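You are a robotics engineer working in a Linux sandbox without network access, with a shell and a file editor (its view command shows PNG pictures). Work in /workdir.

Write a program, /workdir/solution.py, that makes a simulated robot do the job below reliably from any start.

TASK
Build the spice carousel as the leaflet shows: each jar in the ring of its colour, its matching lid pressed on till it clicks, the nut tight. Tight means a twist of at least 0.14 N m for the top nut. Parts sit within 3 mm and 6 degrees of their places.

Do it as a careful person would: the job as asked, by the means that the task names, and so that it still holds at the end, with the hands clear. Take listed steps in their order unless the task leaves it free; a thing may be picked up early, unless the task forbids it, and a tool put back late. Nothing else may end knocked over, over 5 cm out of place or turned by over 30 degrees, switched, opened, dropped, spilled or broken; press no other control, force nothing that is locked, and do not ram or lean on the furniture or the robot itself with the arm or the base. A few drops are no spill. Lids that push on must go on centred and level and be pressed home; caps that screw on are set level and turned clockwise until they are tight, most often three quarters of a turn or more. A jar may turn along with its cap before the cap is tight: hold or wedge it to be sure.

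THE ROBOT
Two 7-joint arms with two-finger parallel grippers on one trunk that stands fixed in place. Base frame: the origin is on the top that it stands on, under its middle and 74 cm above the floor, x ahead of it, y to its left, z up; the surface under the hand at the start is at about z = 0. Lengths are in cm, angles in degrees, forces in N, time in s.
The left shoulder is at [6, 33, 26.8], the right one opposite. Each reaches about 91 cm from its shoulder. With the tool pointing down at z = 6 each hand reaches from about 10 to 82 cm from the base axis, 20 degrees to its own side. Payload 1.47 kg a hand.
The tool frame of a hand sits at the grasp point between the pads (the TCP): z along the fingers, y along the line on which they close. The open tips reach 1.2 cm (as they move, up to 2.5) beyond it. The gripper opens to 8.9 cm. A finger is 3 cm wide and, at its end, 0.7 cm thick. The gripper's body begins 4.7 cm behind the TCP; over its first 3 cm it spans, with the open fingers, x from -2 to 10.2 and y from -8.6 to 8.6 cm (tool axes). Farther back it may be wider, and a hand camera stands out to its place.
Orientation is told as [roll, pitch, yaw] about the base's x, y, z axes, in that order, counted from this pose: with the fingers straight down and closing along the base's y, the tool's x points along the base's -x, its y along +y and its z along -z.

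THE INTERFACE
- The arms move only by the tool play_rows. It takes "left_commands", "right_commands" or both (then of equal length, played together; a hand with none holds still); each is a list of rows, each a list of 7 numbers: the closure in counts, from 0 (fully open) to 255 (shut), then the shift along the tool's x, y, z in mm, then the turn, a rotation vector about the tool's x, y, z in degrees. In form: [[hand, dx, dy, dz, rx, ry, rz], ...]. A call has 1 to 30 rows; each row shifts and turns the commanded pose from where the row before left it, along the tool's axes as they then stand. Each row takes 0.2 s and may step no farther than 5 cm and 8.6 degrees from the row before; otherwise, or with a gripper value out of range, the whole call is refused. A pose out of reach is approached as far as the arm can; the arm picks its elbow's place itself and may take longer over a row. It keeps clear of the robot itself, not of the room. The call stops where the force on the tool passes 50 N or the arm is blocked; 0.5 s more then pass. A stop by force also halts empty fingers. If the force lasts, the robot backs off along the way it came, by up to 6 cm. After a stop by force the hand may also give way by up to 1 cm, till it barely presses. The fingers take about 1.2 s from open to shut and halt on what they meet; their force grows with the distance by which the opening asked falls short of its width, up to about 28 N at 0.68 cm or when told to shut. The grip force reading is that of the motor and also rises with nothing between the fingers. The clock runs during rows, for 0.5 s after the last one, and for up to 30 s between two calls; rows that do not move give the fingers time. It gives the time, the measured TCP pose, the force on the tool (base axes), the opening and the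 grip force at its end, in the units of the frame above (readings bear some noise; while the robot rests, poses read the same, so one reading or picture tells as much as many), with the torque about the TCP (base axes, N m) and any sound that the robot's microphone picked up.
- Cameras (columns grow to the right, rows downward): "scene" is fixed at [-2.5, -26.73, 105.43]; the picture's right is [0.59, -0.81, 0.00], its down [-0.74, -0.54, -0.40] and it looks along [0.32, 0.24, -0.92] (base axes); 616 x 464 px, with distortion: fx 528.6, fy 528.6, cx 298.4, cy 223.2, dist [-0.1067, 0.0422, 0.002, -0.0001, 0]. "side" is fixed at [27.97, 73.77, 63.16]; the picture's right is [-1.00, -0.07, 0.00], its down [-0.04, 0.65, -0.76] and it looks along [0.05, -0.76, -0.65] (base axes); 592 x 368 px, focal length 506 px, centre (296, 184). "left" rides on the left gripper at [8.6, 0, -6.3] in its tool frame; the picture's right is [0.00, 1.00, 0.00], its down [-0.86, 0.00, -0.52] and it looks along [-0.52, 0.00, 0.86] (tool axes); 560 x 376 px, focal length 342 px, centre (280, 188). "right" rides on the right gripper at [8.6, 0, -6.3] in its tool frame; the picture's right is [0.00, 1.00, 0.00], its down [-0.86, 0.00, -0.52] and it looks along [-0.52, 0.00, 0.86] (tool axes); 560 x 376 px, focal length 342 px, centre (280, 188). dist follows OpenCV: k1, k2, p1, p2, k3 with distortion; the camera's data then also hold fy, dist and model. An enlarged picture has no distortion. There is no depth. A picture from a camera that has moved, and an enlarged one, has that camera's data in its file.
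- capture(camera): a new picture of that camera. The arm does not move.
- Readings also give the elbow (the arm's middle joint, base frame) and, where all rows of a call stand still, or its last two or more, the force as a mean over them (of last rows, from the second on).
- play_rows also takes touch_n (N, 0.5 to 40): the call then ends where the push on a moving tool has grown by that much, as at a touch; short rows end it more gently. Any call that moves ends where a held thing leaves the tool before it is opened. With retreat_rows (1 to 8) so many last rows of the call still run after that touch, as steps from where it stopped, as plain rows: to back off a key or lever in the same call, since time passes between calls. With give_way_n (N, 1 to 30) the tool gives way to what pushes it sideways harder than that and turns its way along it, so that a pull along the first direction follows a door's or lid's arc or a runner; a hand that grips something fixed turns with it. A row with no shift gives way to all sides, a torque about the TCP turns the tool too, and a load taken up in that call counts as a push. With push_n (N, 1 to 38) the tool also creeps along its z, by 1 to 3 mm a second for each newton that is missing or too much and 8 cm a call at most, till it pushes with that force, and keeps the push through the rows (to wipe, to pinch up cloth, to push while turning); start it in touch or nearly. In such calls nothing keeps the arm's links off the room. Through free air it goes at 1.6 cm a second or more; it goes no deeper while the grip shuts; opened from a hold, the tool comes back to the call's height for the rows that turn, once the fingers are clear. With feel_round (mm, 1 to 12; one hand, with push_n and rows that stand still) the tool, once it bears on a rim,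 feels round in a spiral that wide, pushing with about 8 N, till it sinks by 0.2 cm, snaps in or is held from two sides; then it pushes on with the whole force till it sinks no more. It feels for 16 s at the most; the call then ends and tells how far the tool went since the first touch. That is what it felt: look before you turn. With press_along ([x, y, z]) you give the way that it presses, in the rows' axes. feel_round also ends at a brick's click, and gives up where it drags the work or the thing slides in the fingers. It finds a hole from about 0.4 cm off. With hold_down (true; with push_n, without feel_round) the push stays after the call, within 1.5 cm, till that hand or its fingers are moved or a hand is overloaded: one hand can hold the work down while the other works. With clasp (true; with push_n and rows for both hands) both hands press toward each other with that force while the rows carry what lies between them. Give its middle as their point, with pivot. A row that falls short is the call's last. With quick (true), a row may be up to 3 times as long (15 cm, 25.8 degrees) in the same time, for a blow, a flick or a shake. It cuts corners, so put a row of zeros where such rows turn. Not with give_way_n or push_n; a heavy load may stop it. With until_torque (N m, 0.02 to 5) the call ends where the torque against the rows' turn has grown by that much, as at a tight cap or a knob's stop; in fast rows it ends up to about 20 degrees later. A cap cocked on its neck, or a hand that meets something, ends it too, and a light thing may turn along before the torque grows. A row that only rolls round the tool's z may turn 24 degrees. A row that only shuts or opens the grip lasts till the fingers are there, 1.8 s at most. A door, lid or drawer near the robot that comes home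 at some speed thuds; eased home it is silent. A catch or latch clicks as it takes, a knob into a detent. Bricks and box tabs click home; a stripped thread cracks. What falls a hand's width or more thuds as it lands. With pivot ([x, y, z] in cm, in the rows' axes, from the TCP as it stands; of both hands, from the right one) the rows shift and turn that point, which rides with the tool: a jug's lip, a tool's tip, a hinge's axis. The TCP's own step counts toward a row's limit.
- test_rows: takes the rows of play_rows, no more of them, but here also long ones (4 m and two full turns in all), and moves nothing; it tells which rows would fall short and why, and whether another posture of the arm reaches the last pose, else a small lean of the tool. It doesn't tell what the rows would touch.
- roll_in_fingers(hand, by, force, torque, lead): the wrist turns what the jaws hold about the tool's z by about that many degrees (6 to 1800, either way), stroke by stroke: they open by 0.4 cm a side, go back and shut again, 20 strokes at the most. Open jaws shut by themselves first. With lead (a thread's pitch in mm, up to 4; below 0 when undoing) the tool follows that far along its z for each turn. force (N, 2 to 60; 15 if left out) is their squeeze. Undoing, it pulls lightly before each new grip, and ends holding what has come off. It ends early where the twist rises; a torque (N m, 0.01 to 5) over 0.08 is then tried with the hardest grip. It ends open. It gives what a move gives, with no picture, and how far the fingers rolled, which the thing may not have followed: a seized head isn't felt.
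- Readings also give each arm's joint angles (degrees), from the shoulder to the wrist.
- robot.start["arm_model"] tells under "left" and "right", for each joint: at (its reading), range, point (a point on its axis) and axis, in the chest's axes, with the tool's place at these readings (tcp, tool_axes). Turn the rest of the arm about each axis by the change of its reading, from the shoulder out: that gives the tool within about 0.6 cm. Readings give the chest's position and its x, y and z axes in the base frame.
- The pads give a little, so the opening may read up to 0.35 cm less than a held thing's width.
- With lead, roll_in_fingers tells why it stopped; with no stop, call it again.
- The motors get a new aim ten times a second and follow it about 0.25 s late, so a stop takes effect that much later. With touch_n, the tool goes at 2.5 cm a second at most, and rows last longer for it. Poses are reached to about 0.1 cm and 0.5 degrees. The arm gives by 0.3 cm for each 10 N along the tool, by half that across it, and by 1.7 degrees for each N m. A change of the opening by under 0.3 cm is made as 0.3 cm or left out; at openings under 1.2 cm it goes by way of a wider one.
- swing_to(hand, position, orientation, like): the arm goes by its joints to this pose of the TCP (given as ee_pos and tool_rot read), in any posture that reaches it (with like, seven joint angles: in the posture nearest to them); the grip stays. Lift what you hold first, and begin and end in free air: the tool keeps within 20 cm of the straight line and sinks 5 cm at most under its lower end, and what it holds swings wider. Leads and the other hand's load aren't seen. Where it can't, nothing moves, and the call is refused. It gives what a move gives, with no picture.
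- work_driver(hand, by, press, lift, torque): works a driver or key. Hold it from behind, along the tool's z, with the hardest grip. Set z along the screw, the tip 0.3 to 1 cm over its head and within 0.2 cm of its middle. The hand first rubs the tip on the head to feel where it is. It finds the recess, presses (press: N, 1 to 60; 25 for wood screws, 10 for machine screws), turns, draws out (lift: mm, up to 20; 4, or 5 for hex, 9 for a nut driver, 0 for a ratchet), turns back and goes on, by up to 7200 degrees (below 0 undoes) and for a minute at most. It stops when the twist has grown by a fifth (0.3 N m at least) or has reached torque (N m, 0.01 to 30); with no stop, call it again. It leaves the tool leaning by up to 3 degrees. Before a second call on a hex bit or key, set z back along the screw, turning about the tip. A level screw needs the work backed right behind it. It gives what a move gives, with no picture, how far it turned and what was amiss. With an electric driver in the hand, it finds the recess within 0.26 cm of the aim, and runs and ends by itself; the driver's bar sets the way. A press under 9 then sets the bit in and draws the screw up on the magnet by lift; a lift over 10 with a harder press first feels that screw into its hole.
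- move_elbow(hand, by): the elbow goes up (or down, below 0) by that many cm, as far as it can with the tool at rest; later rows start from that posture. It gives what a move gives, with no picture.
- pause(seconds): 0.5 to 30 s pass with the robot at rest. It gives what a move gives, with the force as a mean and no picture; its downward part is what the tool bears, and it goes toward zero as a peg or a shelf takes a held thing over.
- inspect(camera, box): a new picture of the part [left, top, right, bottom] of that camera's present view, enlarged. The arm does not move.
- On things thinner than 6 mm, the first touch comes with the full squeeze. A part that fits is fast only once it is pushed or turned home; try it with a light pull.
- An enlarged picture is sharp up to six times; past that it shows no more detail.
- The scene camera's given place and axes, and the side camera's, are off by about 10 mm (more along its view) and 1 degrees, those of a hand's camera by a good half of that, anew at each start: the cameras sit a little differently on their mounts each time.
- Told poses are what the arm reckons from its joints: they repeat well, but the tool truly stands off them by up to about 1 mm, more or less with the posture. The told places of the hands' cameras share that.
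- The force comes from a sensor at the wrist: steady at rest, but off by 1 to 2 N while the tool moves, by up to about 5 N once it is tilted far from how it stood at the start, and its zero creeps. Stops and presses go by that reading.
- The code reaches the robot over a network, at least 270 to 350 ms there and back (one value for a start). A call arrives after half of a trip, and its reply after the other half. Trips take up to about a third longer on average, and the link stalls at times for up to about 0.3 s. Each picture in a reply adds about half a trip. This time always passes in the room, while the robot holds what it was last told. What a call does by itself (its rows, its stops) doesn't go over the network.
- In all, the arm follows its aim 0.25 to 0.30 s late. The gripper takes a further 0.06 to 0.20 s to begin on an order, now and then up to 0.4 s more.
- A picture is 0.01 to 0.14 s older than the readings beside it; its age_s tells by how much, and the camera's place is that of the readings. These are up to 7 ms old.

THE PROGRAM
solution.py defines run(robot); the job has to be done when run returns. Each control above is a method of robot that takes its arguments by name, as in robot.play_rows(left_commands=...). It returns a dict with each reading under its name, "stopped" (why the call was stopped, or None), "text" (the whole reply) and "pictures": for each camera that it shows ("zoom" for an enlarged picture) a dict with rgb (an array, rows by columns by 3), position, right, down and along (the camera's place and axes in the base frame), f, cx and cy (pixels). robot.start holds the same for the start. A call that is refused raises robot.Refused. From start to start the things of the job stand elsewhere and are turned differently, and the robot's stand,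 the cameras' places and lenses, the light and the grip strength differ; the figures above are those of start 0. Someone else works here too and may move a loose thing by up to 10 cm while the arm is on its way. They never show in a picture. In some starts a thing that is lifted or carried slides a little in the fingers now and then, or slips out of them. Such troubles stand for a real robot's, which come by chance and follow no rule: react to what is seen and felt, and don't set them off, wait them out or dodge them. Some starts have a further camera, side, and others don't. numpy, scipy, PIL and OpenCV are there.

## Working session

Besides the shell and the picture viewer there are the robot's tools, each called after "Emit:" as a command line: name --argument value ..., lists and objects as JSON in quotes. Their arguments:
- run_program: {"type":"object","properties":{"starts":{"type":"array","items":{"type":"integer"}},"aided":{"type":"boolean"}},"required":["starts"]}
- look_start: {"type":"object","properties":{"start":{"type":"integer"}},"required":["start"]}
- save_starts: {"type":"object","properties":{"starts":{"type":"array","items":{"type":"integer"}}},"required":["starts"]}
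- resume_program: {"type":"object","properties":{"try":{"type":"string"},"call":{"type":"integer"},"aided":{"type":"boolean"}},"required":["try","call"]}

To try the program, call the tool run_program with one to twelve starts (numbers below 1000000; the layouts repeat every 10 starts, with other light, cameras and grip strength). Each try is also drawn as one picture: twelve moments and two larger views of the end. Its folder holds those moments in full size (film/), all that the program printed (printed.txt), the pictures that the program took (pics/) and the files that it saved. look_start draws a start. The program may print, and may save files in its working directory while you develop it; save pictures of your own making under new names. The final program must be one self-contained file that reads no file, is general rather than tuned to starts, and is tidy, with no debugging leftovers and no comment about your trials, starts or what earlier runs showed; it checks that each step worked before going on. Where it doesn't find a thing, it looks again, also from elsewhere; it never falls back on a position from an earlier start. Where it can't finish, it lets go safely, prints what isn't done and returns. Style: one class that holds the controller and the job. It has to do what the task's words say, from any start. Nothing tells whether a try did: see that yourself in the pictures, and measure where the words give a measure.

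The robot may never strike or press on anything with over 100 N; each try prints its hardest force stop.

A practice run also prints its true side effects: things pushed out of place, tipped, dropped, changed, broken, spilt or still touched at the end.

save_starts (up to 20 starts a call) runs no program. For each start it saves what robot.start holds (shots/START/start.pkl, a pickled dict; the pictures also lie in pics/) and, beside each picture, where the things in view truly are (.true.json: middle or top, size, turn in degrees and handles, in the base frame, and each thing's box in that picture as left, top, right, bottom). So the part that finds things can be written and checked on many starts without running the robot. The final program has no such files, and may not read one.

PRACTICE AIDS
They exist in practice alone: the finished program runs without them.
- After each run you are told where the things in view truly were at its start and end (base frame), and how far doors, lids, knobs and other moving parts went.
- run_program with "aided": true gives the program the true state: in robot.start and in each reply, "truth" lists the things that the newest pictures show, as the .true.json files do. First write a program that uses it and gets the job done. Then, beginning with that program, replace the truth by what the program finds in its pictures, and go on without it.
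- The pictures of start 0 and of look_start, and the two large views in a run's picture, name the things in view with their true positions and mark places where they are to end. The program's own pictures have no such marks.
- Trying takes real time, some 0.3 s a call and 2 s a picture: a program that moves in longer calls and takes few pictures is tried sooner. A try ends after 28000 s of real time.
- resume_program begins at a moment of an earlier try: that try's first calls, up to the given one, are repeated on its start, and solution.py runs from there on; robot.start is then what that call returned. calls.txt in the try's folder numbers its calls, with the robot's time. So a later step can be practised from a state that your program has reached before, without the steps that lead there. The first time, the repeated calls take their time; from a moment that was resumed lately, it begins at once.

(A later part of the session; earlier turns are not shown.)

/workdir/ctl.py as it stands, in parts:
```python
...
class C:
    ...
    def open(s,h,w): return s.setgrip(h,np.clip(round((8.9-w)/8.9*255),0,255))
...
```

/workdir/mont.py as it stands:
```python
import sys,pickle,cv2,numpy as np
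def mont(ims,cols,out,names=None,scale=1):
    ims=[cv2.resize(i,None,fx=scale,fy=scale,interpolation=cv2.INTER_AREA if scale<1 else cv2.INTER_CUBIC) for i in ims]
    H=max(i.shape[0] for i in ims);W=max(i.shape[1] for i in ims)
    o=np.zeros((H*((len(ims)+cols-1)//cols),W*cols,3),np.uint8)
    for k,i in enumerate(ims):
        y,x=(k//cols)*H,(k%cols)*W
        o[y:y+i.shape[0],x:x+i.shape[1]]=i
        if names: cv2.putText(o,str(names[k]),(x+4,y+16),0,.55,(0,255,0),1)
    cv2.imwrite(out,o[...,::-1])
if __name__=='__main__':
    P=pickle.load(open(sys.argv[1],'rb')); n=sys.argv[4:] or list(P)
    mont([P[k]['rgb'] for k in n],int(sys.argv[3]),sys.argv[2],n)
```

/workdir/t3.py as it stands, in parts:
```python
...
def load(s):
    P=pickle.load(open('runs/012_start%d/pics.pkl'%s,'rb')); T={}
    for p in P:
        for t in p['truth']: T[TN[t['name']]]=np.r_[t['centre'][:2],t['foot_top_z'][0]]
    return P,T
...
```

View /tmp/end_a.png

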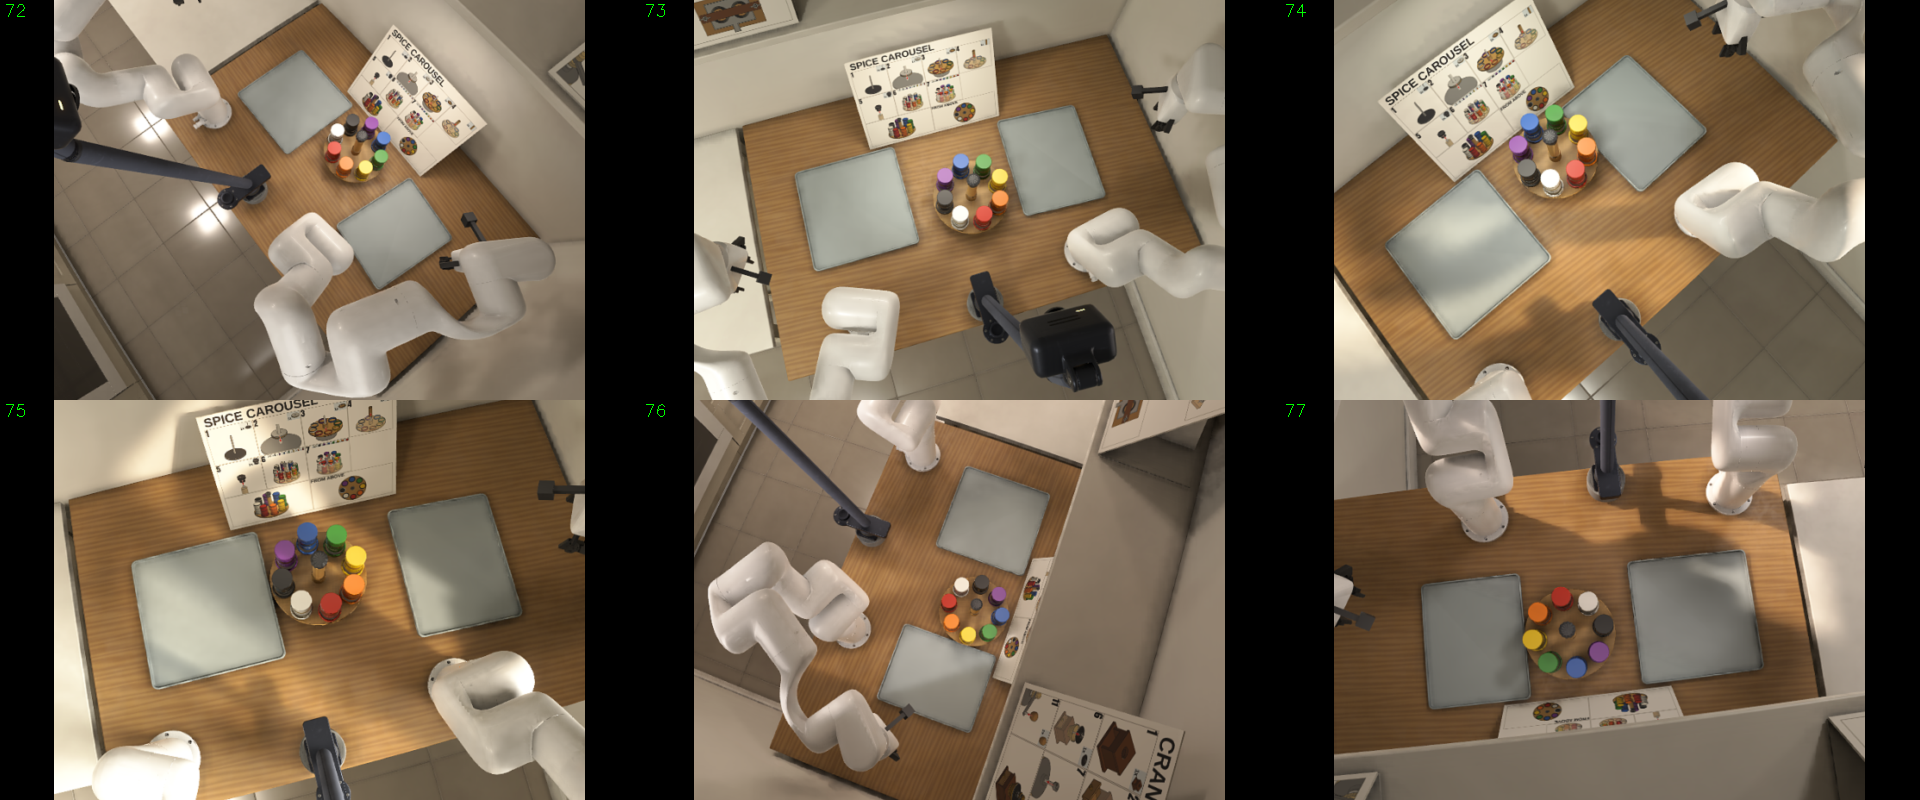

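View /tmp/end_b.png

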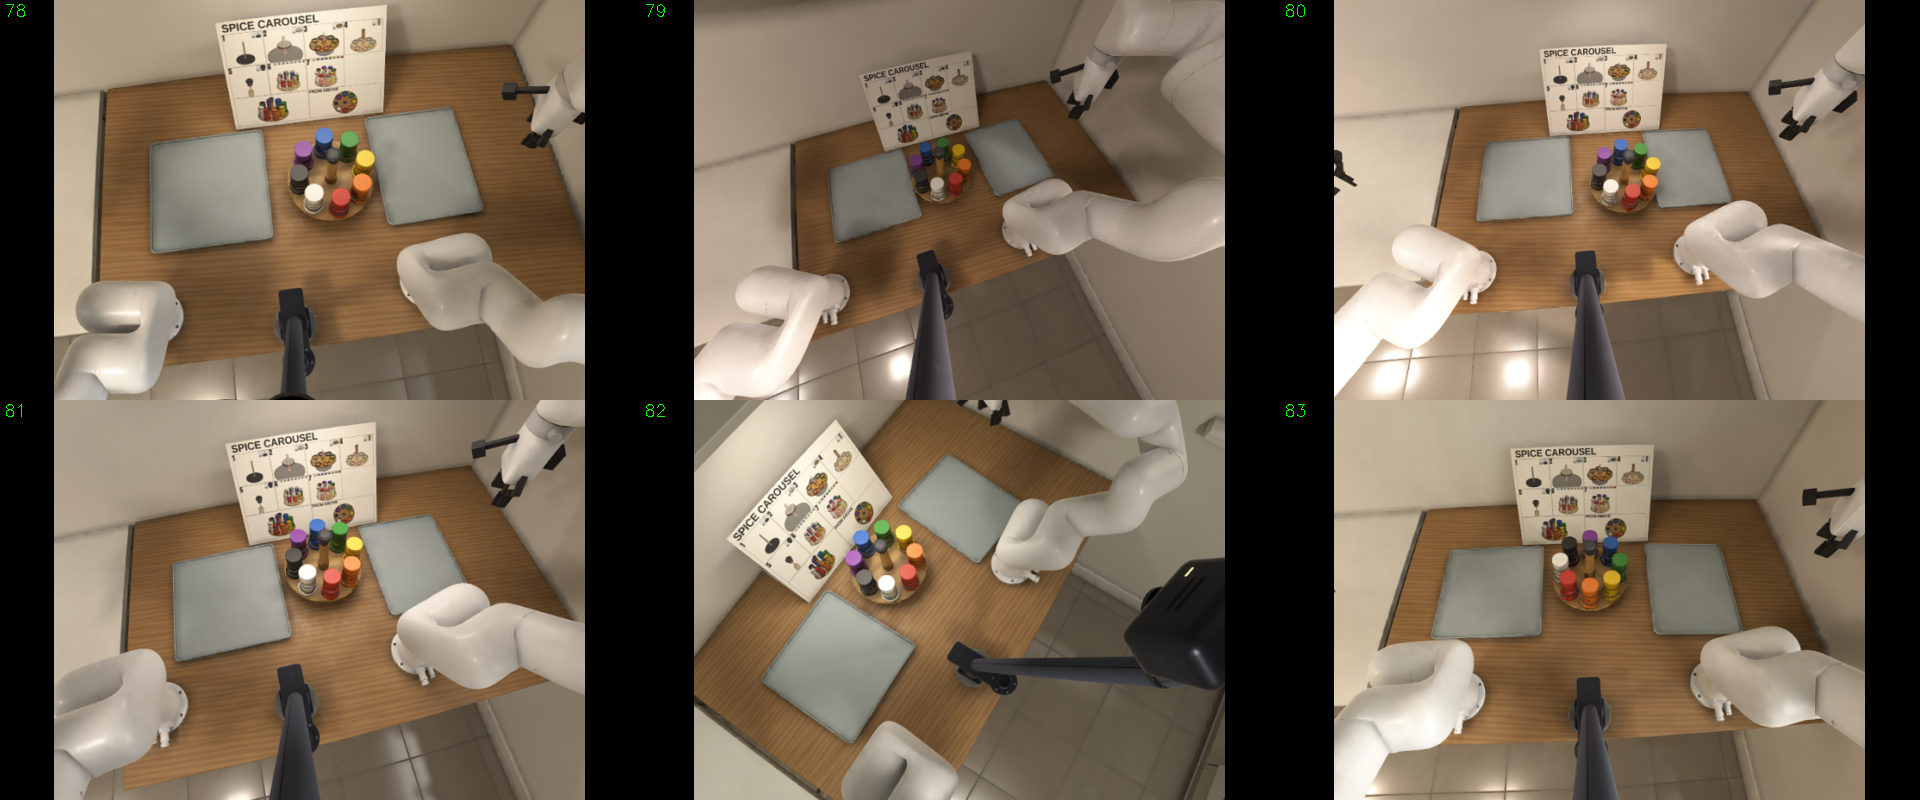

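```bash
cd /workdir && python3 - <<'E'
import glob,cv2
from mont import mont
ims=[];n=[]
for s in (73,77,80):
    for f in sorted(glob.glob(f'runs/026_start{s}/film/*.png'))[:4]:
        ims.append(cv2.imread(f)[...,::-1][:,50:590]);n.append(f'{s} '+f.split('/')[-1])
mont(ims,4,'/tmp/foot.png',n,0.9)
ims=[];n=[]
for f in sorted(glob.glob(f'runs/026_start83/film/*.png')):
    ims.append(cv2.imread(f)[...,::-1][60:280,170:470]);n.append(f.split('/')[-1])
mont(ims,4,'/tmp/s83.png',n,1.6)
E
head -40 runs/026_start73/calls.txt; sed -n 1,60p solution.py
```

```text
1 0.3 s test_rows
2 4.9 s play_rows
3 6.6 s play_rows
4 7.0 s capture
5 9.6 s play_rows
6 10.1 s capture
7 12.6 s play_rows
8 13.0 s capture
9 15.5 s play_rows
10 15.8 s capture
11 18.2 s play_rows
12 18.8 s capture
13 21.5 s play_rows
14 21.9 s capture
15 24.6 s play_rows
16 25.0 s capture
17 25.6 s test_rows
18 28.3 s play_rows
19 32.3 s play_rows
20 32.8 s capture
21 36.1 s play_rows
22 36.5 s capture
23 39.6 s play_rows
24 40.0 s capture
25 43.6 s play_rows
26 44.0 s capture
27 47.2 s play_rows
28 47.7 s capture
29 52.2 s play_rows
30 52.5 s capture
31 55.8 s play_rows
32 56.1 s capture
33 77.9 s play_rows
34 78.3 s test_rows
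35 80.0 s play_rows
36 80.3 s capture
37 80.9 s test_rows
38 83.8 s play_rows
39 84.3 s capture
40 85.0 s test_rows
"""Builds the spice carousel in the leaflet's order: washer, turntable, sleeve, nut, jars, lids.

Lengths are in cm and angles in degrees. A pose is [x, y, z, roll, tilt, yaw] of a TCP in the base frame;
a thing's pos is the middle of its underside. Everything is found with the two hand cameras.
"""
from contextlib import suppress
from itertools import product
from types import SimpleNamespace as Record

import cv2
import numpy as np
from scipy.ndimage import maximum_filter
from scipy.optimize import linear_sum_assignment
from scipy.spatial.transform import Rotation

# The robot.
SIDE = {'left': 1, 'right': -1}
OTHER = {'left': 'right', 'right': 'left'}
SHOULDER = {'left': np.array([6., 33., 26.8]), 'right': np.array([6., -33., 26.8])}
LENS, GAZE = np.array([8.6, 0., -6.3]), np.array([-.516, 0., .857])
WIDEST = 8.88
# The stands of the shoulders and of the trunk, as upright cylinders (x, y, radius, bottom, top).
STANDS = [(6., y, radius, 0., top) for y in (-33., 33.) for radius, top in ((6.4, 1.2), (4.8, 22.))]
STANDS += [(0., 0., 5.1, 0., 5.8), (0., 0., 2.2, 0., 100.)] + [(x, 0., 3.2, 5.8, 10.3) for x in (-4.5, 0., 2.7, 5.3)]
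UP = np.array([0., 0., 1.])
CRUISE = 22.5
WALL = -69.  # The table stands in a corner, with a wall to the right.
PARK = {'left': np.array([20., 55., 30., 0., 0., 60.]), 'right': np.array([30., -55., 30., 0., 0., -120.])}
CENTRE = {'left': np.array([32., 7., 32., 0., 0., 115.]), 'right': np.array([32., -7., 32., 0., 0., -115.])}
POSTURE = [45, -15, 0, 115, 0, 80, 0]  # Joint angles at CENTRE, with the elbow up.
# Looks over the table: place looked at, distance, yaw and tilt.
SURVEY = {
    'left': [((32, 28), 46, 15, 20), ((27, 7), 46, 70, 20), ((14, 8), 46, 120, 10), ((16, 18), 44, 170, 10),
             ((31, 24), 46, 215, 20), ((37, 14), 34, 160, 0), ((38, 28), 46, 110, 20)],
    'right': [((36, -15), 44, -5, 20), ((28, -32), 46, -90, 20), ((18, -14), 46, -130, 10), ((21, -36), 42, -180, 10),
              ((32, -30), 44, -260, 15), ((38, -38), 33, -170, 0), ((37, -12), 34, -90, 5)],
}

# The parts. solids: (radius, bottom, top). rims: circles that show as edges, (radius, height, side), where
# side 1 is the half that faces the camera, -1 the other half and 0 both. face: the circle that is searched for.
SHAPES = {
    'foot': Record(solids=[(7., 0., 1.14), (.5, 1.8, 15.3), (.4, 15.3, 16.7)], face=(7., 1.14),
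                   rims=[(7., 1.14, -1), (7., .29, 1)]),
    'washer': Record(solids=[(2.7, 0., 1.)], face=(2.66, .96),
                     rims=[(2.54, 1., 0), (2.62, .66, 1), (2.62, .33, 1), (2.6, .05, 1)]),
    'turntable': Record(solids=[(11.2, 0., .8), (1.6, .8, 4.)], face=(2.42, 1.8),
                        rims=[(11.16, .72, -1), (1.57, 3.87, 0), (.54, 3.92, 0)]),
    'ring': Record(solids=[], rims=[(2.61, 1.8, -1), (2.56, .8, 1), (2.24, 1.8, 1), (2.3, .8, -1)]),
    'sleeve': Record(solids=[(1.3, 0., 8.45)], face=(1.28, 8.35), rims=[(1.28, 8.3, 0), (.54, 8.3, 0), (1.3, 0., 1)]),
    'nut': Record(solids=[(1.2, 0., 1.8), (1.72, 1.8, 3.3)], face=(1.72, 2.9),
                  rims=[(1.72, 3., 0), (1.72, 1.8, 1), (1.2, 0., 1)]),
    'jar': Record(solids=[(2.15, 0., 6.1), (2.05, 6.1, 6.9), (1.86, 6.9, 8.05)], face=(1.84, 8.),
                  rims=[(1.86, 7.94, -1), (1.8, 8.03, 1), (1.91, 6.93, 1), (2.15, 6.14, 1), (2.17, 5., 1), (2.17, 2.26, 1),
                        (2.1, .05, 1)]),
    'hole': Record(solids=[], rims=[(.18, 8.05, 0)]),
    'lid': Record(solids=[(2.25, 0., 1.6)], face=(2.23, 1.55), rims=[(2.22, 1.49, -1), (2.19, 0., 0), (1.87, 0., 0)]),
}
# How they are held: width between the pads, opening round it, height of the TCP over the underside, depth down the
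# fingers at which the thing's axis crosses them, tilts of the tool and top speed (cm a row). The long rod has to
# pass beside the gripper, so the washer and the turntable are held aslant.
```

View /tmp/foot.png

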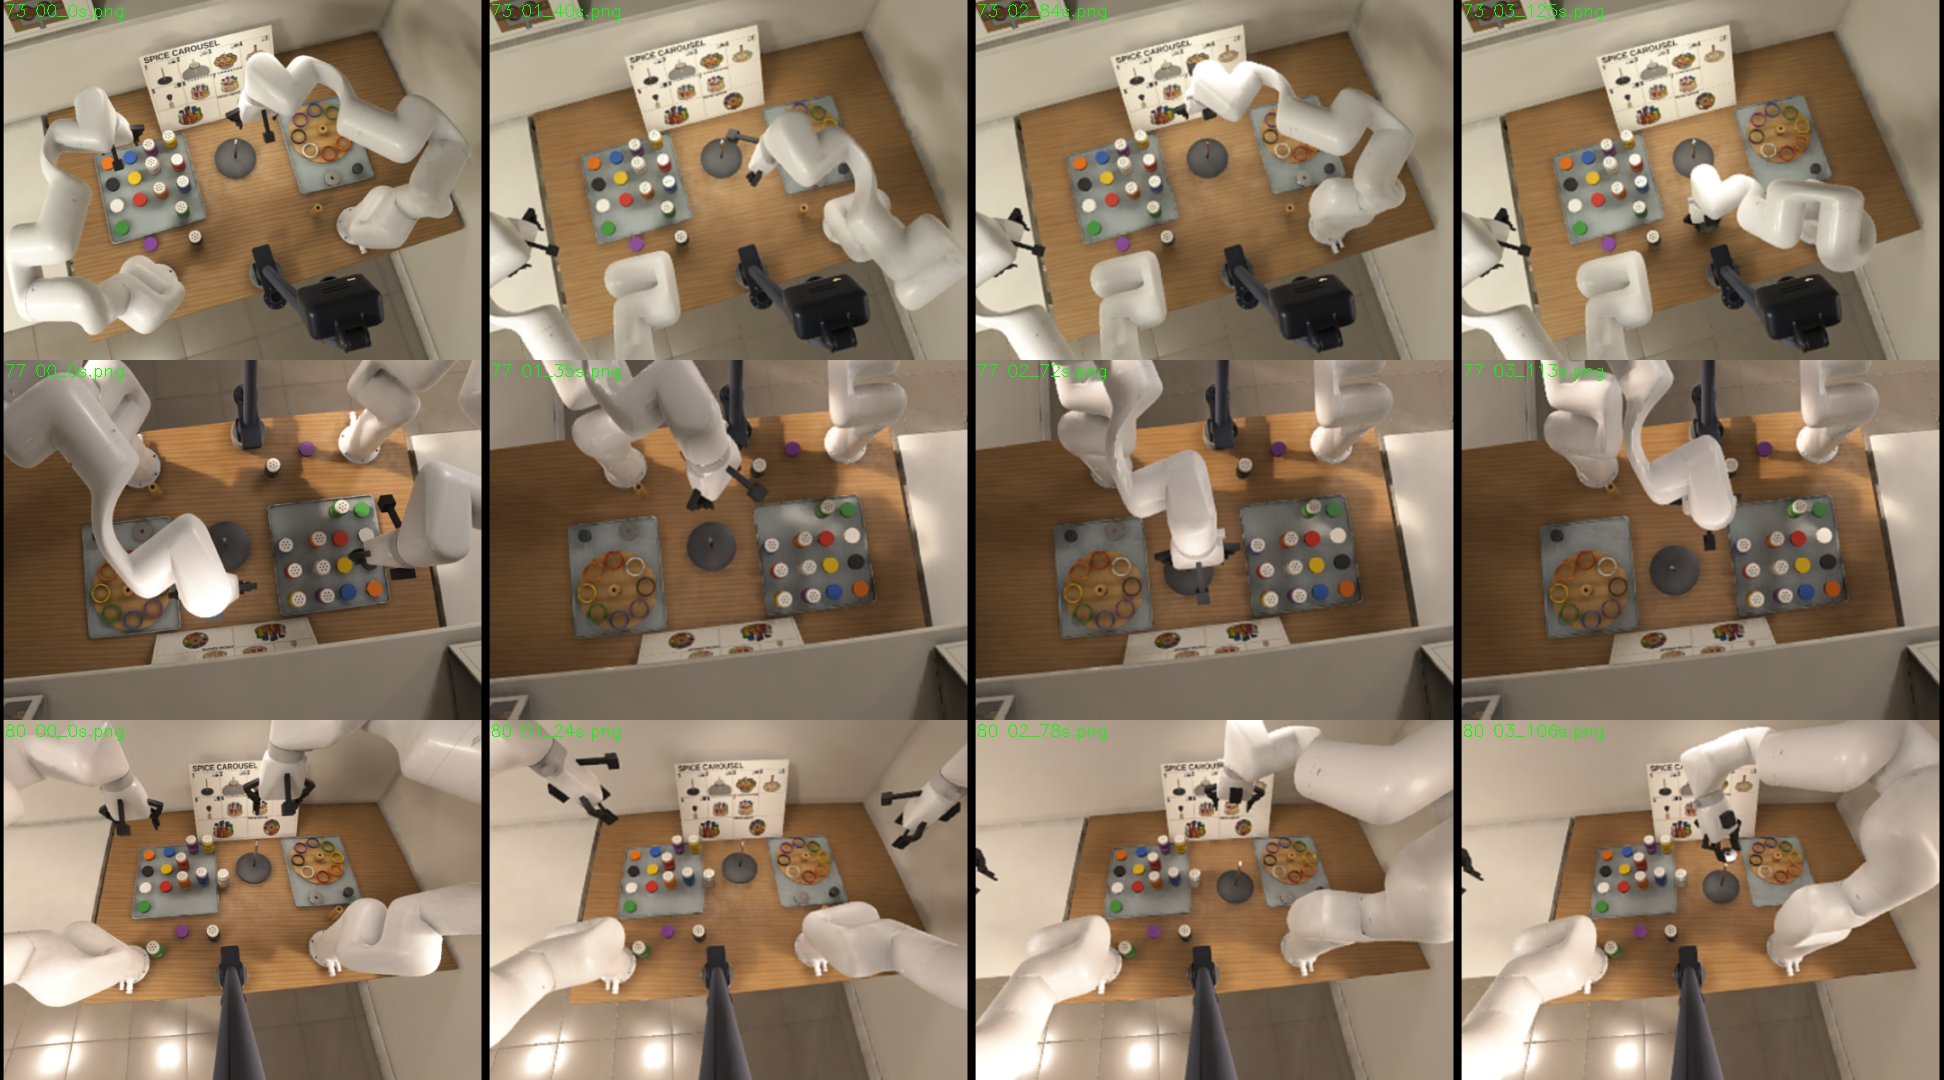

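View /tmp/s83.png

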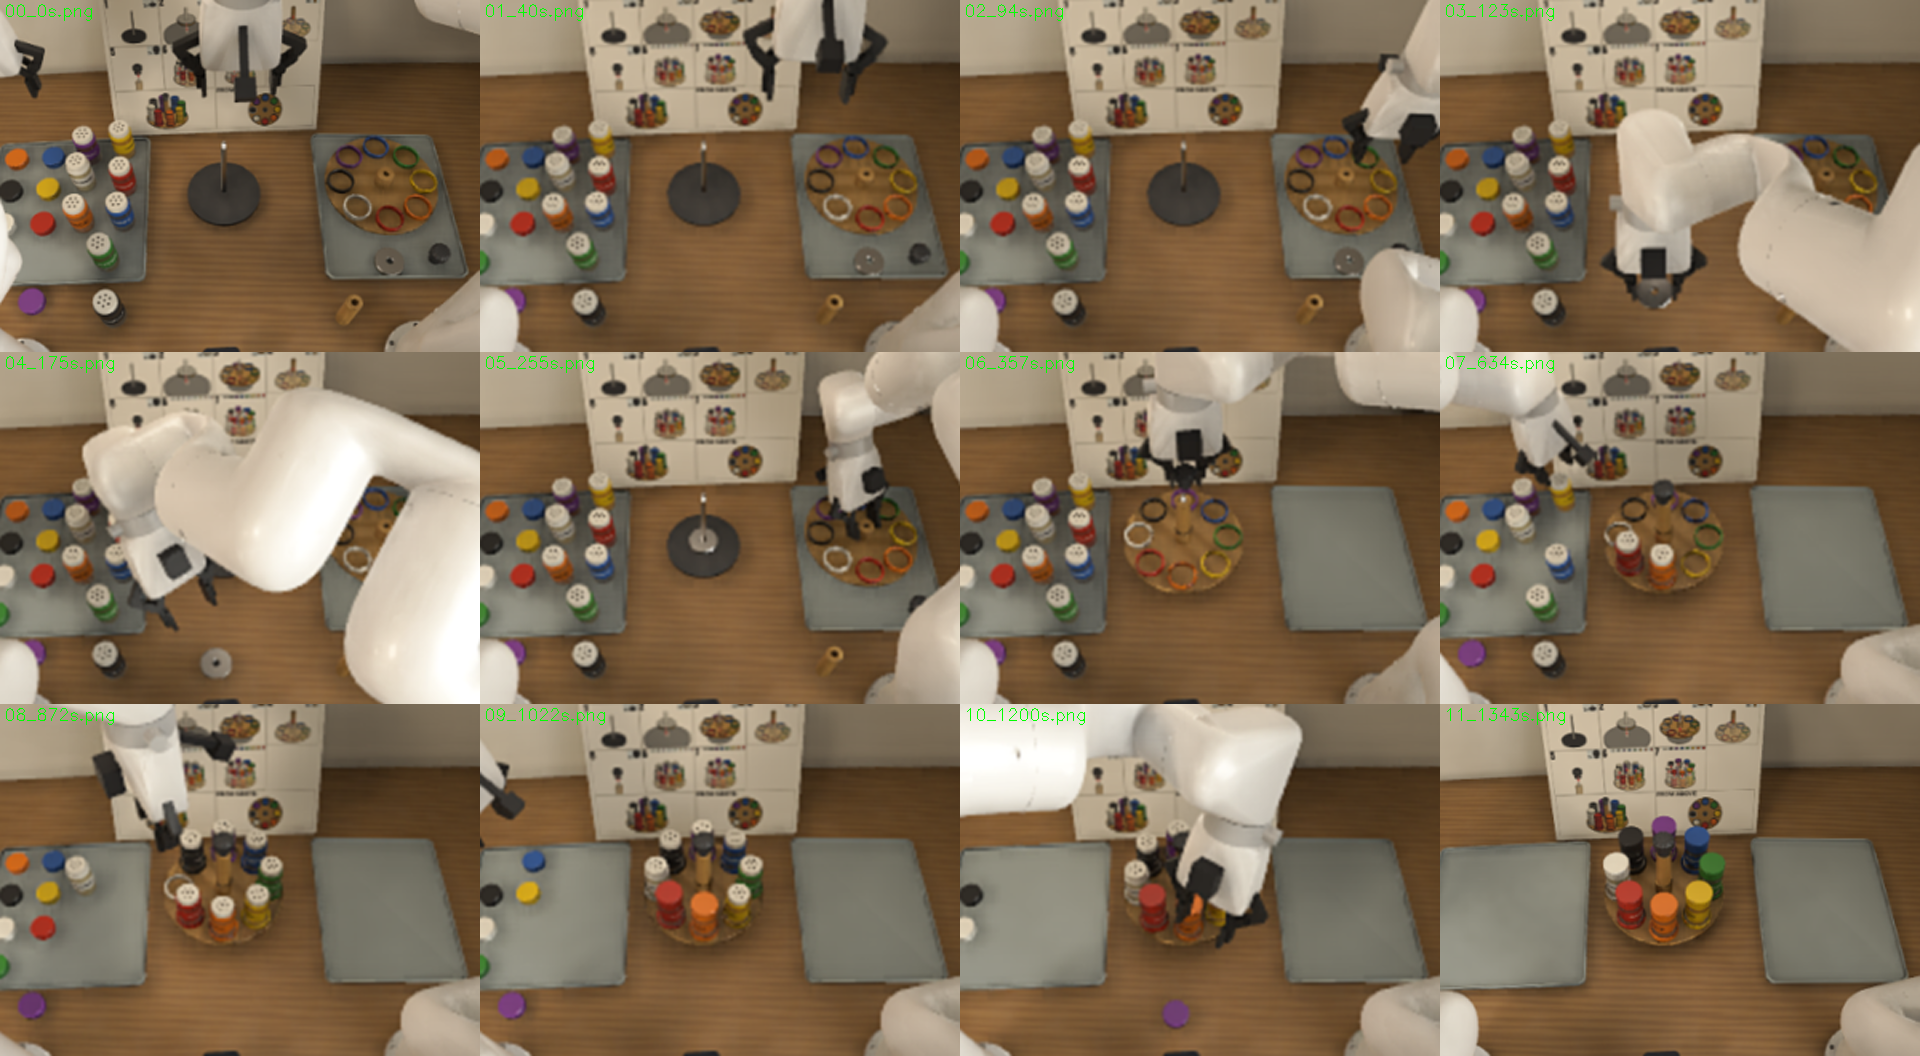

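```bash
cd /workdir && python3 - <<'E'
import glob,cv2
from mont import mont
ims=[];n=[]
for f in sorted(glob.glob(f'runs/026_start73/film/*.png')):
    ims.append(cv2.imread(f)[...,::-1][80:300,170:470]);n.append(f.split('/')[-1])
mont(ims,4,'/tmp/s73.png',n,1.6)
E
sed -n 60,110p solution.py; grep -n "turntable" solution.py
```

```text
# pass beside the gripper, so the washer and the turntable are held aslant.
GRIPS = {
    'washer': Record(width=5.35, opening=6.4, height=2.4, lead=.9, tilts=(-34, -17, 0), step=3.),
    'turntable': Record(width=3.15, opening=4.6, height=4.05, lead=1.84, tilts=(-33,), step=1.6),
    'sleeve': Record(width=2.55, opening=4., height=8.2, lead=1.17, tilts=(0, -20, -33), step=3.),
    'nut': Record(width=3.52, opening=5., height=3.3, lead=1.2, tilts=(0, -20, -33), step=3.),
    'jar': Record(width=4.23, opening=5.4, height=6.9, lead=1.2, tilts=(0, -20, -33), step=3.),
    'lid': Record(width=4.48, opening=5.8, height=2.55, lead=.9, tilts=(0, -20, -33), step=3.),
    # A part on its side is taken across or lengthwise, at one of some distances from its underside.
    'jar across': Record(width=4.23, opening=5.4, height=3.1, lead=1.2, tilts=(-30, 0, 57), at=(5.2, 2.8)),
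    'sleeve across': Record(width=2.55, opening=4., height=2.3, lead=1.2, tilts=(-30, 0, 57), at=(5.5, 3.)),
    'lid across': Record(width=4.48, opening=5.8, height=3.2, lead=1.2, tilts=(-30, 0, 57), at=(2.,)),
    'jar lengthwise': Record(width=8.05, opening=WIDEST, height=2.4, lead=.3, tilts=(0, -20, -33, 45), at=(4.02,)),
    'sleeve lengthwise': Record(width=8.45, opening=WIDEST, height=1.6, lead=.3, tilts=(0, -20, -33, 45), at=(4.22,)),
}
# Where they go, as heights of the underside: for a last look, where it meets its guide, where it comes to rest, and home.
# A part that stops within play of its rest is in.
SEATS = {
    'foot': Record(home=0.),
    'washer': Record(peek=18., entry=16.7, rest=1.8, home=1.8, play=2.9),
    'turntable': Record(peek=18., entry=16.7, rest=2.8, home=2.8, play=.5),
    'sleeve': Record(peek=18., entry=16.7, rest=6.8, home=6.8, play=.5),
    'nut': Record(peek=18., entry=16.7, rest=16.15, home=15.36, play=.3),
    'jar': Record(peek=6.6, entry=4.6, rest=3.6, home=3.6, play=.5),
    'lid': Record(peek=15.4, entry=11.65, rest=10.8, home=10.6, play=.4),
}
RING_PITCH, HOLE_PITCH = 8.3, .87
KINDS = ('turntable', 'foot', 'jar', 'nut', 'sleeve', 'washer', 'lid')  # the most telling first
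# Hue, saturation and lightness (Lab) of the eight colours.
COLOURS = {'red': (37, 1., 45), 'orange': (56, .9, 55), 'yellow': (86, .75, 68), 'green': (134, .7, 45),
           'blue': (281, .55, 35), 'purple': (324, .7, 35), 'black': (70, .15, 28), 'white': (80, .15, 65)}
ORDER = ['washer', 'turntable', 'sleeve', 'nut'] + [f'{colour} {kind}' for kind in ('jar', 'lid') for colour in COLOURS]
GRID = .1
TRAY_FLOOR, TRAY_RIM = .4, 1.2
FLOOR = .25  # Things stand on the table or on a tray.
MAP_CORNER, MAP_CELL = np.array([-10., -70.]), .2


def wrap(angle, period=360.):
    return (angle + period / 2) % period - period / 2


def unit(degrees):
    """Level unit vectors at these bearings."""
    a = np.radians(degrees)
    return np.stack([np.cos(a), np.sin(a), 0 * a], -1)


def turn(vector):
    return Rotation.from_rotvec(vector, degrees=True).as_matrix()

1:"""Builds the spice carousel in the leaflet's order: washer, turntable, sleeve, nut, jars, lids.
46:    'turntable': Record(solids=[(11.2, 0., .8), (1.6, .8, 4.)], face=(2.42, 1.8),
60:# pass beside the gripper, so the washer and the turntable are held aslant.
63:    'turntable': Record(width=3.15, opening=4.6, height=4.05, lead=1.84, tilts=(-33,), step=1.6),
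80:    'turntable': Record(peek=18., entry=16.7, rest=2.8, home=2.8, play=.5),
87:KINDS = ('turntable', 'foot', 'jar', 'nut', 'sleeve', 'washer', 'lid')  # the most telling first
91:ORDER = ['washer', 'turntable', 'sleeve', 'nut'] + [f'{colour} {kind}' for kind in ('jar', 'lid') for colour in COLOURS]
423:                 if t.kind == 'turntable' and t.state != 'held' and t.name not in but]
552:        plan = self.flatten(view, floor + top, middle, np.add(reach, radius + RING_PITCH * (kind == 'turntable')))
553:        score = self.around(plan.edges, radius, 2, .15 if kind in ('turntable', 'foot', 'nut') else .08)
555:        if kind == 'turntable':
574:            likeness = {'foot': grey * ramp(face[0], 65, 50), 'nut': grey * ramp(face[0], 50, 35), 'turntable': 1.,
578:            yaw = -np.angle(pattern[i, j], deg=True) / 8 if kind == 'turntable' else np.angle(holes, deg=True) / 6
613:        if thing.kind == 'turntable':
882:        """Tells which ring of the turntable has which colour."""
883:        table, circle = self.things['turntable'], 2.43 * unit(np.arange(0, 360, 10)) + 1.8 * UP
985:        table = self.things.get('turntable')
999:        """How the turntable is turned, by where the view shows the rings' colours."""
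1015:            base.rot = turn(self.spin(base, view) * UP) if base.kind == 'turntable' else np.eye(3)
1124:        if thing.kind == 'turntable':
1197:        if thing.kind != 'turntable' and not self.sight_carousel(view, fresh):
1344:        """What stands where the turntable is to go, or the nearest neighbour of a part that can hardly be got at."""
1345:        if thing.kind == 'turntable':
1351:        others = [t for t in self.movable() if t is not thing and t.kind != 'turntable']
1424:            self.find('turntable')
```

View /tmp/s73.png

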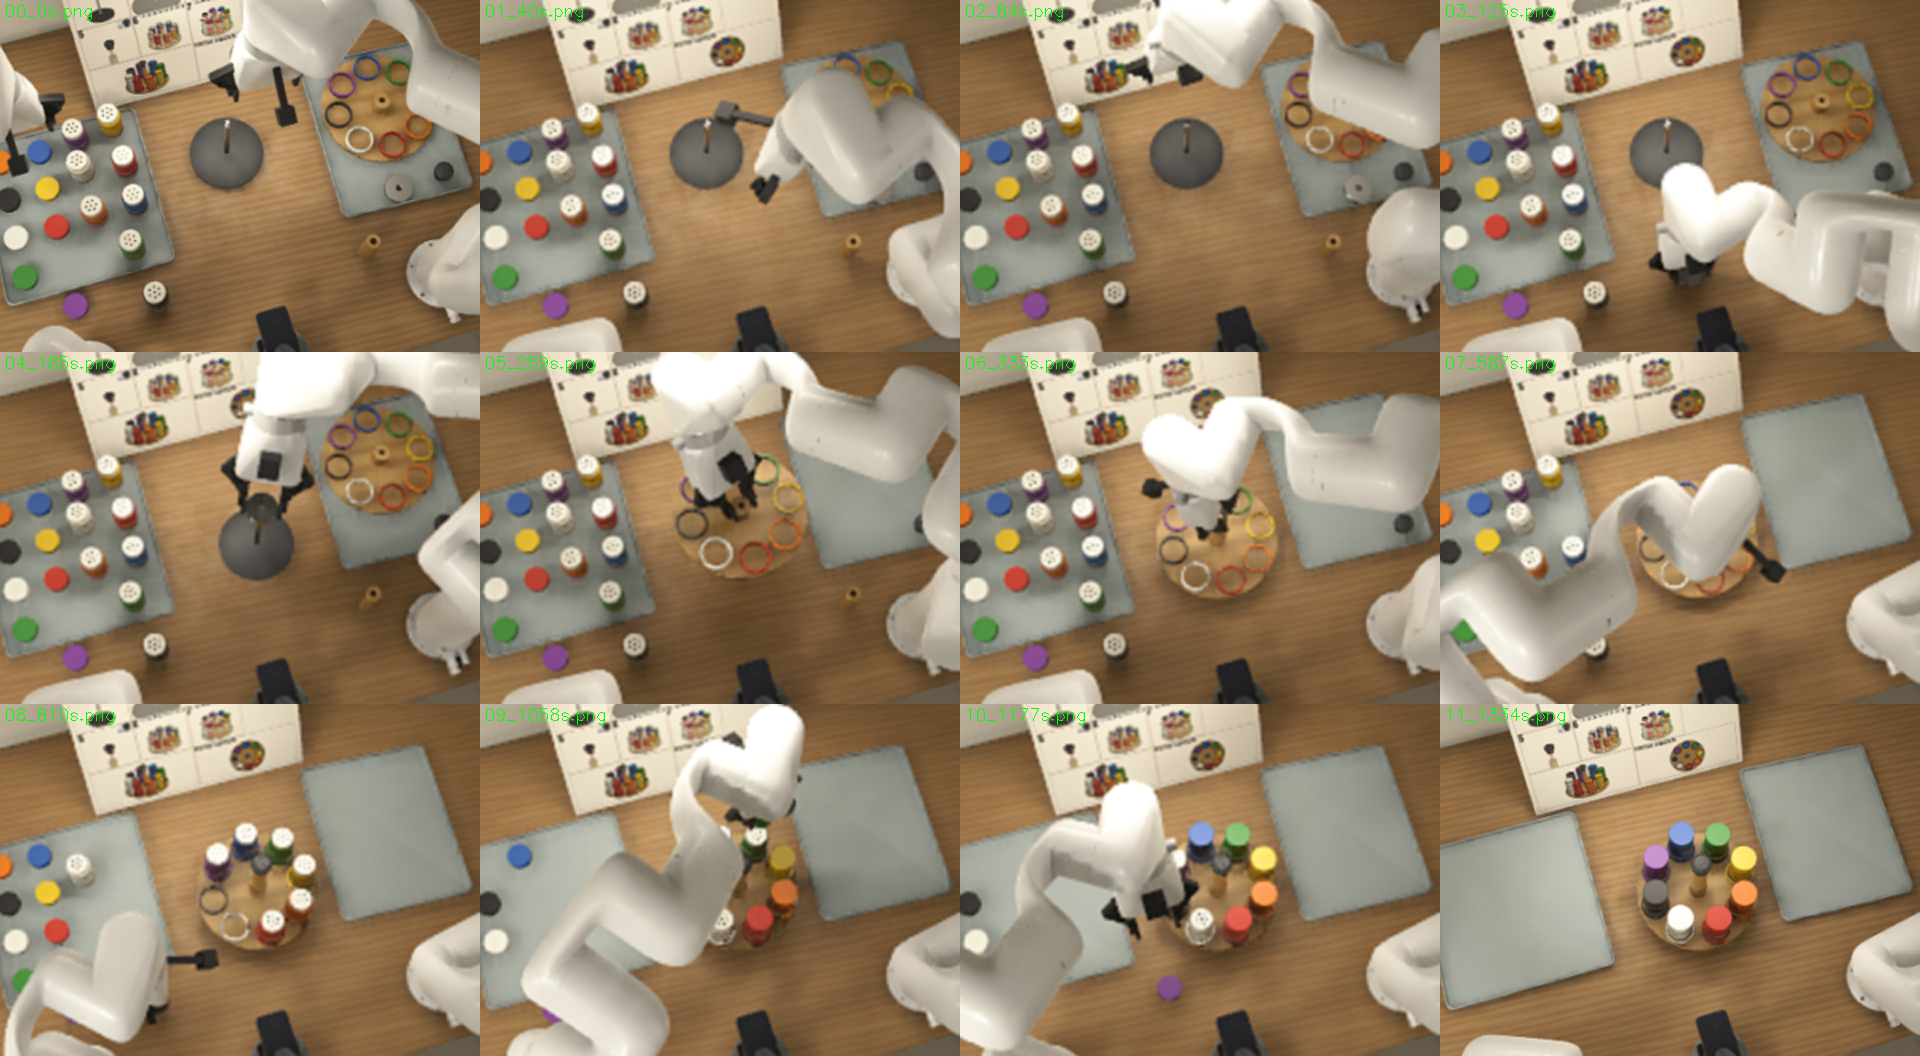

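```bash
cd /workdir && awk '$2>=110 && $2<=200' runs/026_start73/calls.txt | tr '\n' ';'; echo; ls runs/026_start73/pics | head -80 | tr '\n' ' '; echo; sed -n 1085,1240p solution.py
```

```text
53 112.2 s play_rows;54 117.1 s play_rows;55 117.5 s capture;56 122.2 s play_rows;57 125.0 s play_rows;58 126.4 s play_rows;59 128.4 s play_rows;60 128.9 s test_rows;61 130.2 s play_rows;62 130.6 s test_rows;63 132.1 s play_rows;64 132.4 s capture;65 134.6 s play_rows;66 140.5 s play_rows;67 141.0 s capture;68 146.9 s play_rows;69 149.2 s play_rows;70 150.5 s play_rows;71 151.0 s test_rows;72 154.9 s play_rows;73 155.3 s capture;74 156.1 s test_rows;75 161.3 s play_rows;76 161.7 s capture;77 162.3 s test_rows;78 166.2 s play_rows;79 166.7 s capture;80 167.2 s test_rows;81 172.8 s play_rows;82 173.2 s capture;83 173.8 s test_rows;84 180.7 s play_rows;85 181.1 s capture;86 181.7 s test_rows;87 184.6 s play_rows;88 185.0 s capture;89 187.1 s play_rows;90 187.5 s capture;91 189.1 s play_rows;92 190.2 s play_rows;93 195.7 s play_rows;94 198.7 s play_rows;
000_left.json 000_left.png 000_right.json 000_right.png 000_scene.json 000_scene.png 000_side.json 000_side.png 005_left.json 005_left.png 007_left.json 007_left.png 010_left.json 010_left.png 012_left.json 012_left.png 015_left.json 015_left.png 017_left.json 017_left.png 020_left.json 020_left.png 025_right.json 025_right.png 027_right.json 027_right.png 030_right.json 030_right.png 032_right.json 032_right.png 035_right.json 035_right.png 037_right.json 037_right.png 040_right.json 040_right.png 045_right.json 045_right.png 049_right.json 049_right.png 055_right.json 055_right.png 059_right.json 059_right.png 070_right.json 070_right.png 081_right.json 081_right.png 085_right.json 085_right.png 092_right.json 092_right.png 096_right.json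 096_right.png 099_right.json 099_right.png 103_right.json 103_right.png 106_right.json 106_right.png 110_right.json 110_right.png 112_right.json 112_right.png 122_right.json 122_right.png 126_right.json 126_right.png 129_right.json 129_right.png 137_right.json 137_right.png 141_right.json 141_right.png 148_right.json 148_right.png 151_right.json 151_right.png 161_right.json 161_right.png 
        thing.views, above = [], viewpoint(footing(thing), 34, stance.yaw, 0)
        low = min(footing(thing)[2] + 11.3, grasp()[2] + 9.)
        high = max(CRUISE, low + 5)
        grazing = stance.tilt < 0 and (thing.kind == 'washer' or not upright(thing))
        self.travel(above if grazing and self.can_reach(above) else backed(grasp(), high))
        self.sight(thing)
        self.move(backed(grasp(), high))
        self.guarded(backed(grasp(), low + 1))
        self.sight(thing)
        if not self.move(backed(grasp(), low), grasp(), step=.5, touch_n=4):
            if self.pose()[2] > grasp()[2] + .45:
                self.snags.append(grasp())
                raise RuntimeError(f'the fingers met something beside the {thing.name}')
            self.shift(.3 * UP)
        self.set_fingers(0.)
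        if not -.4 < self.reading('opening') - grip.width < .2:
            self.snags.append(grasp())
            self.set_fingers(grip.opening)
            raise RuntimeError(f'the fingers missed the {thing.name}')
        pose, self.last_seen[thing.name] = self.pose(), footing(thing)
        self.held, thing.state, thing.grip, thing.frame = thing, 'held', stance.grip, axes_of(pose)
        thing.offset, thing.attitude = (thing.pos - pose[:3]) @ thing.frame, thing.frame.T @ thing.rot
        thing.offset[1] = -length(thing) / 2 * thing.attitude[1, 2]
        self.shift(1.5 * UP, step=.8)
        if apart(thing.pos, SHOULDER[self.hand]) < 18:
            self.withdraw()
        return stance.tilt

    def suits(self, kind, hand, tilt):
        """Whether a part held like this can go straight to its place."""
        farthest = apart(self.base().pos, SHOULDER[hand]) + RING_PITCH * (kind in ('jar', 'lid'))
        return farthest < 69 and (kind == 'sleeve' or tilt == GRIPS[kind].tilts[0])

    def release(self, thing, state='loose'):
        self.held, thing.state, thing.frame, thing.views = None, state, np.eye(3), []
        self.set_fingers(GRIPS[thing.grip].opening)

    def free_spots(self, thing):
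        """A few level places with room round them that both hands can reach, with their costs."""
        if thing.kind == 'turntable':
            yield self.last_seen[thing.name], 0.
            return
        spots = np.array([(x, y, 0.) for x in np.arange(16, 45, 1.5) for y in np.arange(-40, 41, 1.5)])
        taken = self.cylinders((thing.name,)) + [(*self.base().pos[:2], 12.)] + [(*s[:2], 18.) for s in SHOULDER.values()]
        taken += [(*snag[:2], 1.) for snag in self.snags]
        room = np.min([apart(spots, c) - c[2] for c in taken] + [abs(self.inside(spots)) + 1], axis=0)
        room -= girth(thing) + (0 if rightable(thing.attitude[:, 2]) else 3)
        stretch = {hand: apart(spots, shoulder) for hand, shoulder in SHOULDER.items()}
        costs = 6 * ramp(room, 6, 1) ** 2 + 20 * (room < 1.5)
        costs += np.maximum(*stretch.values()) / 30 + 30 * ramp(stretch[self.hand], 58, 72)
        for _ in range(6):
            best = np.argmin(costs)
            yield spots[best] + self.floor(spots[best]) * UP, costs[best]
            costs += 100 * (apart(spots, spots[best]) < 6)

    def choose_spot(self, grip, tilt, heading=None):
        """The best free place and yaw for putting the held thing down. One that will lie, at a heading counted from
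        the yaw, needs room to be righted."""
        thing, stances = self.held, []
        for spot, cost in self.free_spots(thing):
            hands = () if heading is None else SIDE
            rights = [s for hand in hands for s in self.stances(hand, thing.kind + ' across', spot, (-30,), ())]
            for stance in self.stances(self.hand, grip, spot, (tilt,), (), (0., .7)):
                afterwards = [s.cost for s in rights if abs(wrap(s.yaw + 180 - stance.yaw - heading)) <= 2.5]
                stance.cost += cost + min(afterwards, default=9)
                stances.append(stance)
        stance = self.choose(stances, thing)
        return stance.pos, stance.yaw

    def set_down(self):
        """Stands the held thing upright on the table or, where the wrist can't turn it so far, lays it on its side."""
        thing, axis = self.held, self.held.attitude[:, 2]
        tilt, stand = righting_tilt(axis), rightable(axis) or thing.kind + ' across' not in GRIPS
        tilt = np.clip(self.pose()[4] if tilt is None else tilt if stand else tilt - np.copysign(90, tilt), -34, 65)
        if stand:
            spot, yaw = self.choose_spot(thing.kind, tilt)
        else:
            spot, yaw = self.choose_spot(thing.grip, tilt, bearing(np.zeros(3), axes_of(np.r_[0, 0, 0, 0, tilt, 0]) @ axis))

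        def pose(height):
            if stand:
                return self.carry_pose(spot + height * UP, tilt, yaw)
            middle = np.r_[spot + (height + girth(thing)) * UP, 0, tilt, yaw]
            return middle - np.r_[axes_of(middle) @ (thing.offset + length(thing) / 2 * axis), 0, 0, 0]

        self.travel(np.r_[pose(0.)[:2], self.cruise(thing.kind), pose(0.)[3:]])
        if stand:
            self.guarded(pose(10.))
            self.sight_held()
        self.guarded(pose(1.2), touch=4)
        self.shift(-2.4 * UP, step=.15, touch_n=3)
        self.release(thing)
        if stand:
            thing.pos, thing.rot = np.r_[thing.pos[:2], spot[2]], turn(bearing(np.zeros(3), thing.rot[:, 0]) * UP)
        self.withdraw()

    # ------------------------------------------------------------------ the steps

    def target(self, thing, height):
        """Where a part's underside has to be at a height on its way home."""
        if thing.kind == 'lid':
            below = self.things[thing.colour + ' jar']
            return np.r_[(below.pos + 7.5 * below.rot[:, 2])[:2], height]
        base = self.base()
        entry = self.seat(thing) + (SEATS[thing.kind].entry - SEATS[thing.kind].home) * UP
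        return np.r_[(base.pos + base.rot @ entry)[:2], height]

    def aim(self, thing, fresh):
        """Looks at the held part and at its place; tells whether that is where it was."""
        view = self.sight_held()
        if thing.match < .45 or not fresh and thing.rot[2, 2] < .985:
            raise RuntimeError(f'the {thing.name} has shifted in the fingers')
        if thing.kind != 'turntable' and not self.sight_carousel(view, fresh):
            return False
        if thing.kind == 'lid' and not fresh:
            jar = self.things[thing.colour + ' jar']
            jar.views, known = self.base().views, jar.pos
            jar.rot = jar.rot @ turn(self.holes(jar) * UP)
            match = self.fit([jar])
            if match < .3 or apart(jar.pos, known) > .8:
                self.lose(jar)
                raise RuntimeError(f'the {jar.name} is out of its ring')
        return True

    def holes(self, jar):
        """How a jar's pattern of holes is turned."""
        bearings = np.arange(0, 360, 10)
        points = jar.pos + (HOLE_PITCH * unit(bearings) + 8.05 * UP) @ jar.rot.T
        shade = sum(sample(view.clear, pixels) * (light.mean() - light) for view in jar.views
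                    for pixels in [project(view, points)] for light in [sample(view.lab, pixels)[:, 0]])
        return np.angle(shade @ np.exp(6j * np.radians(bearings)), deg=True) / 6

    def bring(self, thing, tilt):
        """Carries the held part to just over its place."""
        kind, seat = thing.kind, SEATS[thing.kind]
        but = [t.name for t in self.things.values() if (t.colour == thing.colour if thing.colour else t.state == 'fitted')]
        for _ in range(4):
            planned = self.target(thing, seat.rest)
            yaw = self.choose(self.stances(self.hand, kind, planned, (tilt,), but), thing).yaw
            self.travel(self.carry_pose(self.target(thing, self.cruise(kind) - GRIPS[kind].height), tilt, yaw))
            if not self.aim(thing, fresh=True):
                self.find_carousel()
            elif apart(self.target(thing, seat.rest), planned) < .5:
                self.guarded(self.carry_pose(self.target(thing, seat.peek), tilt, yaw))
                if self.aim(thing, fresh=False):
                    pose = self.carry_pose(self.target(thing, seat.entry + .5), tilt, yaw)
                    self.guarded(pose)
                    self.move(pose)
                    return
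        raise RuntimeError(f'the place of the {thing.name} could not be made out')

    def lower(self, thing):
        """Lowers the held part till it rests. Where it catches, it feels for the way in."""
        seat, hanging, push = SEATS[thing.kind], self.reading('ft_force')[2], 4
        self.clicked = False
        for _ in range(8):
```

```bash
cd /workdir && python3 - <<'E'
import glob,cv2,json
from mont import mont
ims=[];n=[]
for k in ('045','049','059','070','081','085','092','096','099','103','106','110'):
    f=f'runs/026_start73/pics/{k}_right.png'
    j=json.load(open(f[:-3]+'json'))
    ims.append(cv2.imread(f)[...,::-1]);n.append(k+' '+str([round(x) for x in j['position']]))
mont(ims,4,'/tmp/p73.png',n,0.85)
E
awk '$2>=77 && $2<=112' runs/026_start73/calls.txt | tr '\n' ';'
```

```text
33 77.9 s play_rows;34 78.3 s test_rows;35 80.0 s play_rows;36 80.3 s capture;37 80.9 s test_rows;38 83.8 s play_rows;39 84.3 s capture;40 85.0 s test_rows;41 86.5 s play_rows;42 86.9 s test_rows;43 89.4 s play_rows;44 89.8 s capture;45 91.6 s play_rows;46 96.7 s play_rows;47 97.1 s capture;48 102.4 s play_rows;49 104.6 s play_rows;50 105.9 s play_rows;51 108.3 s play_rows;52 108.8 s test_rows;
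```

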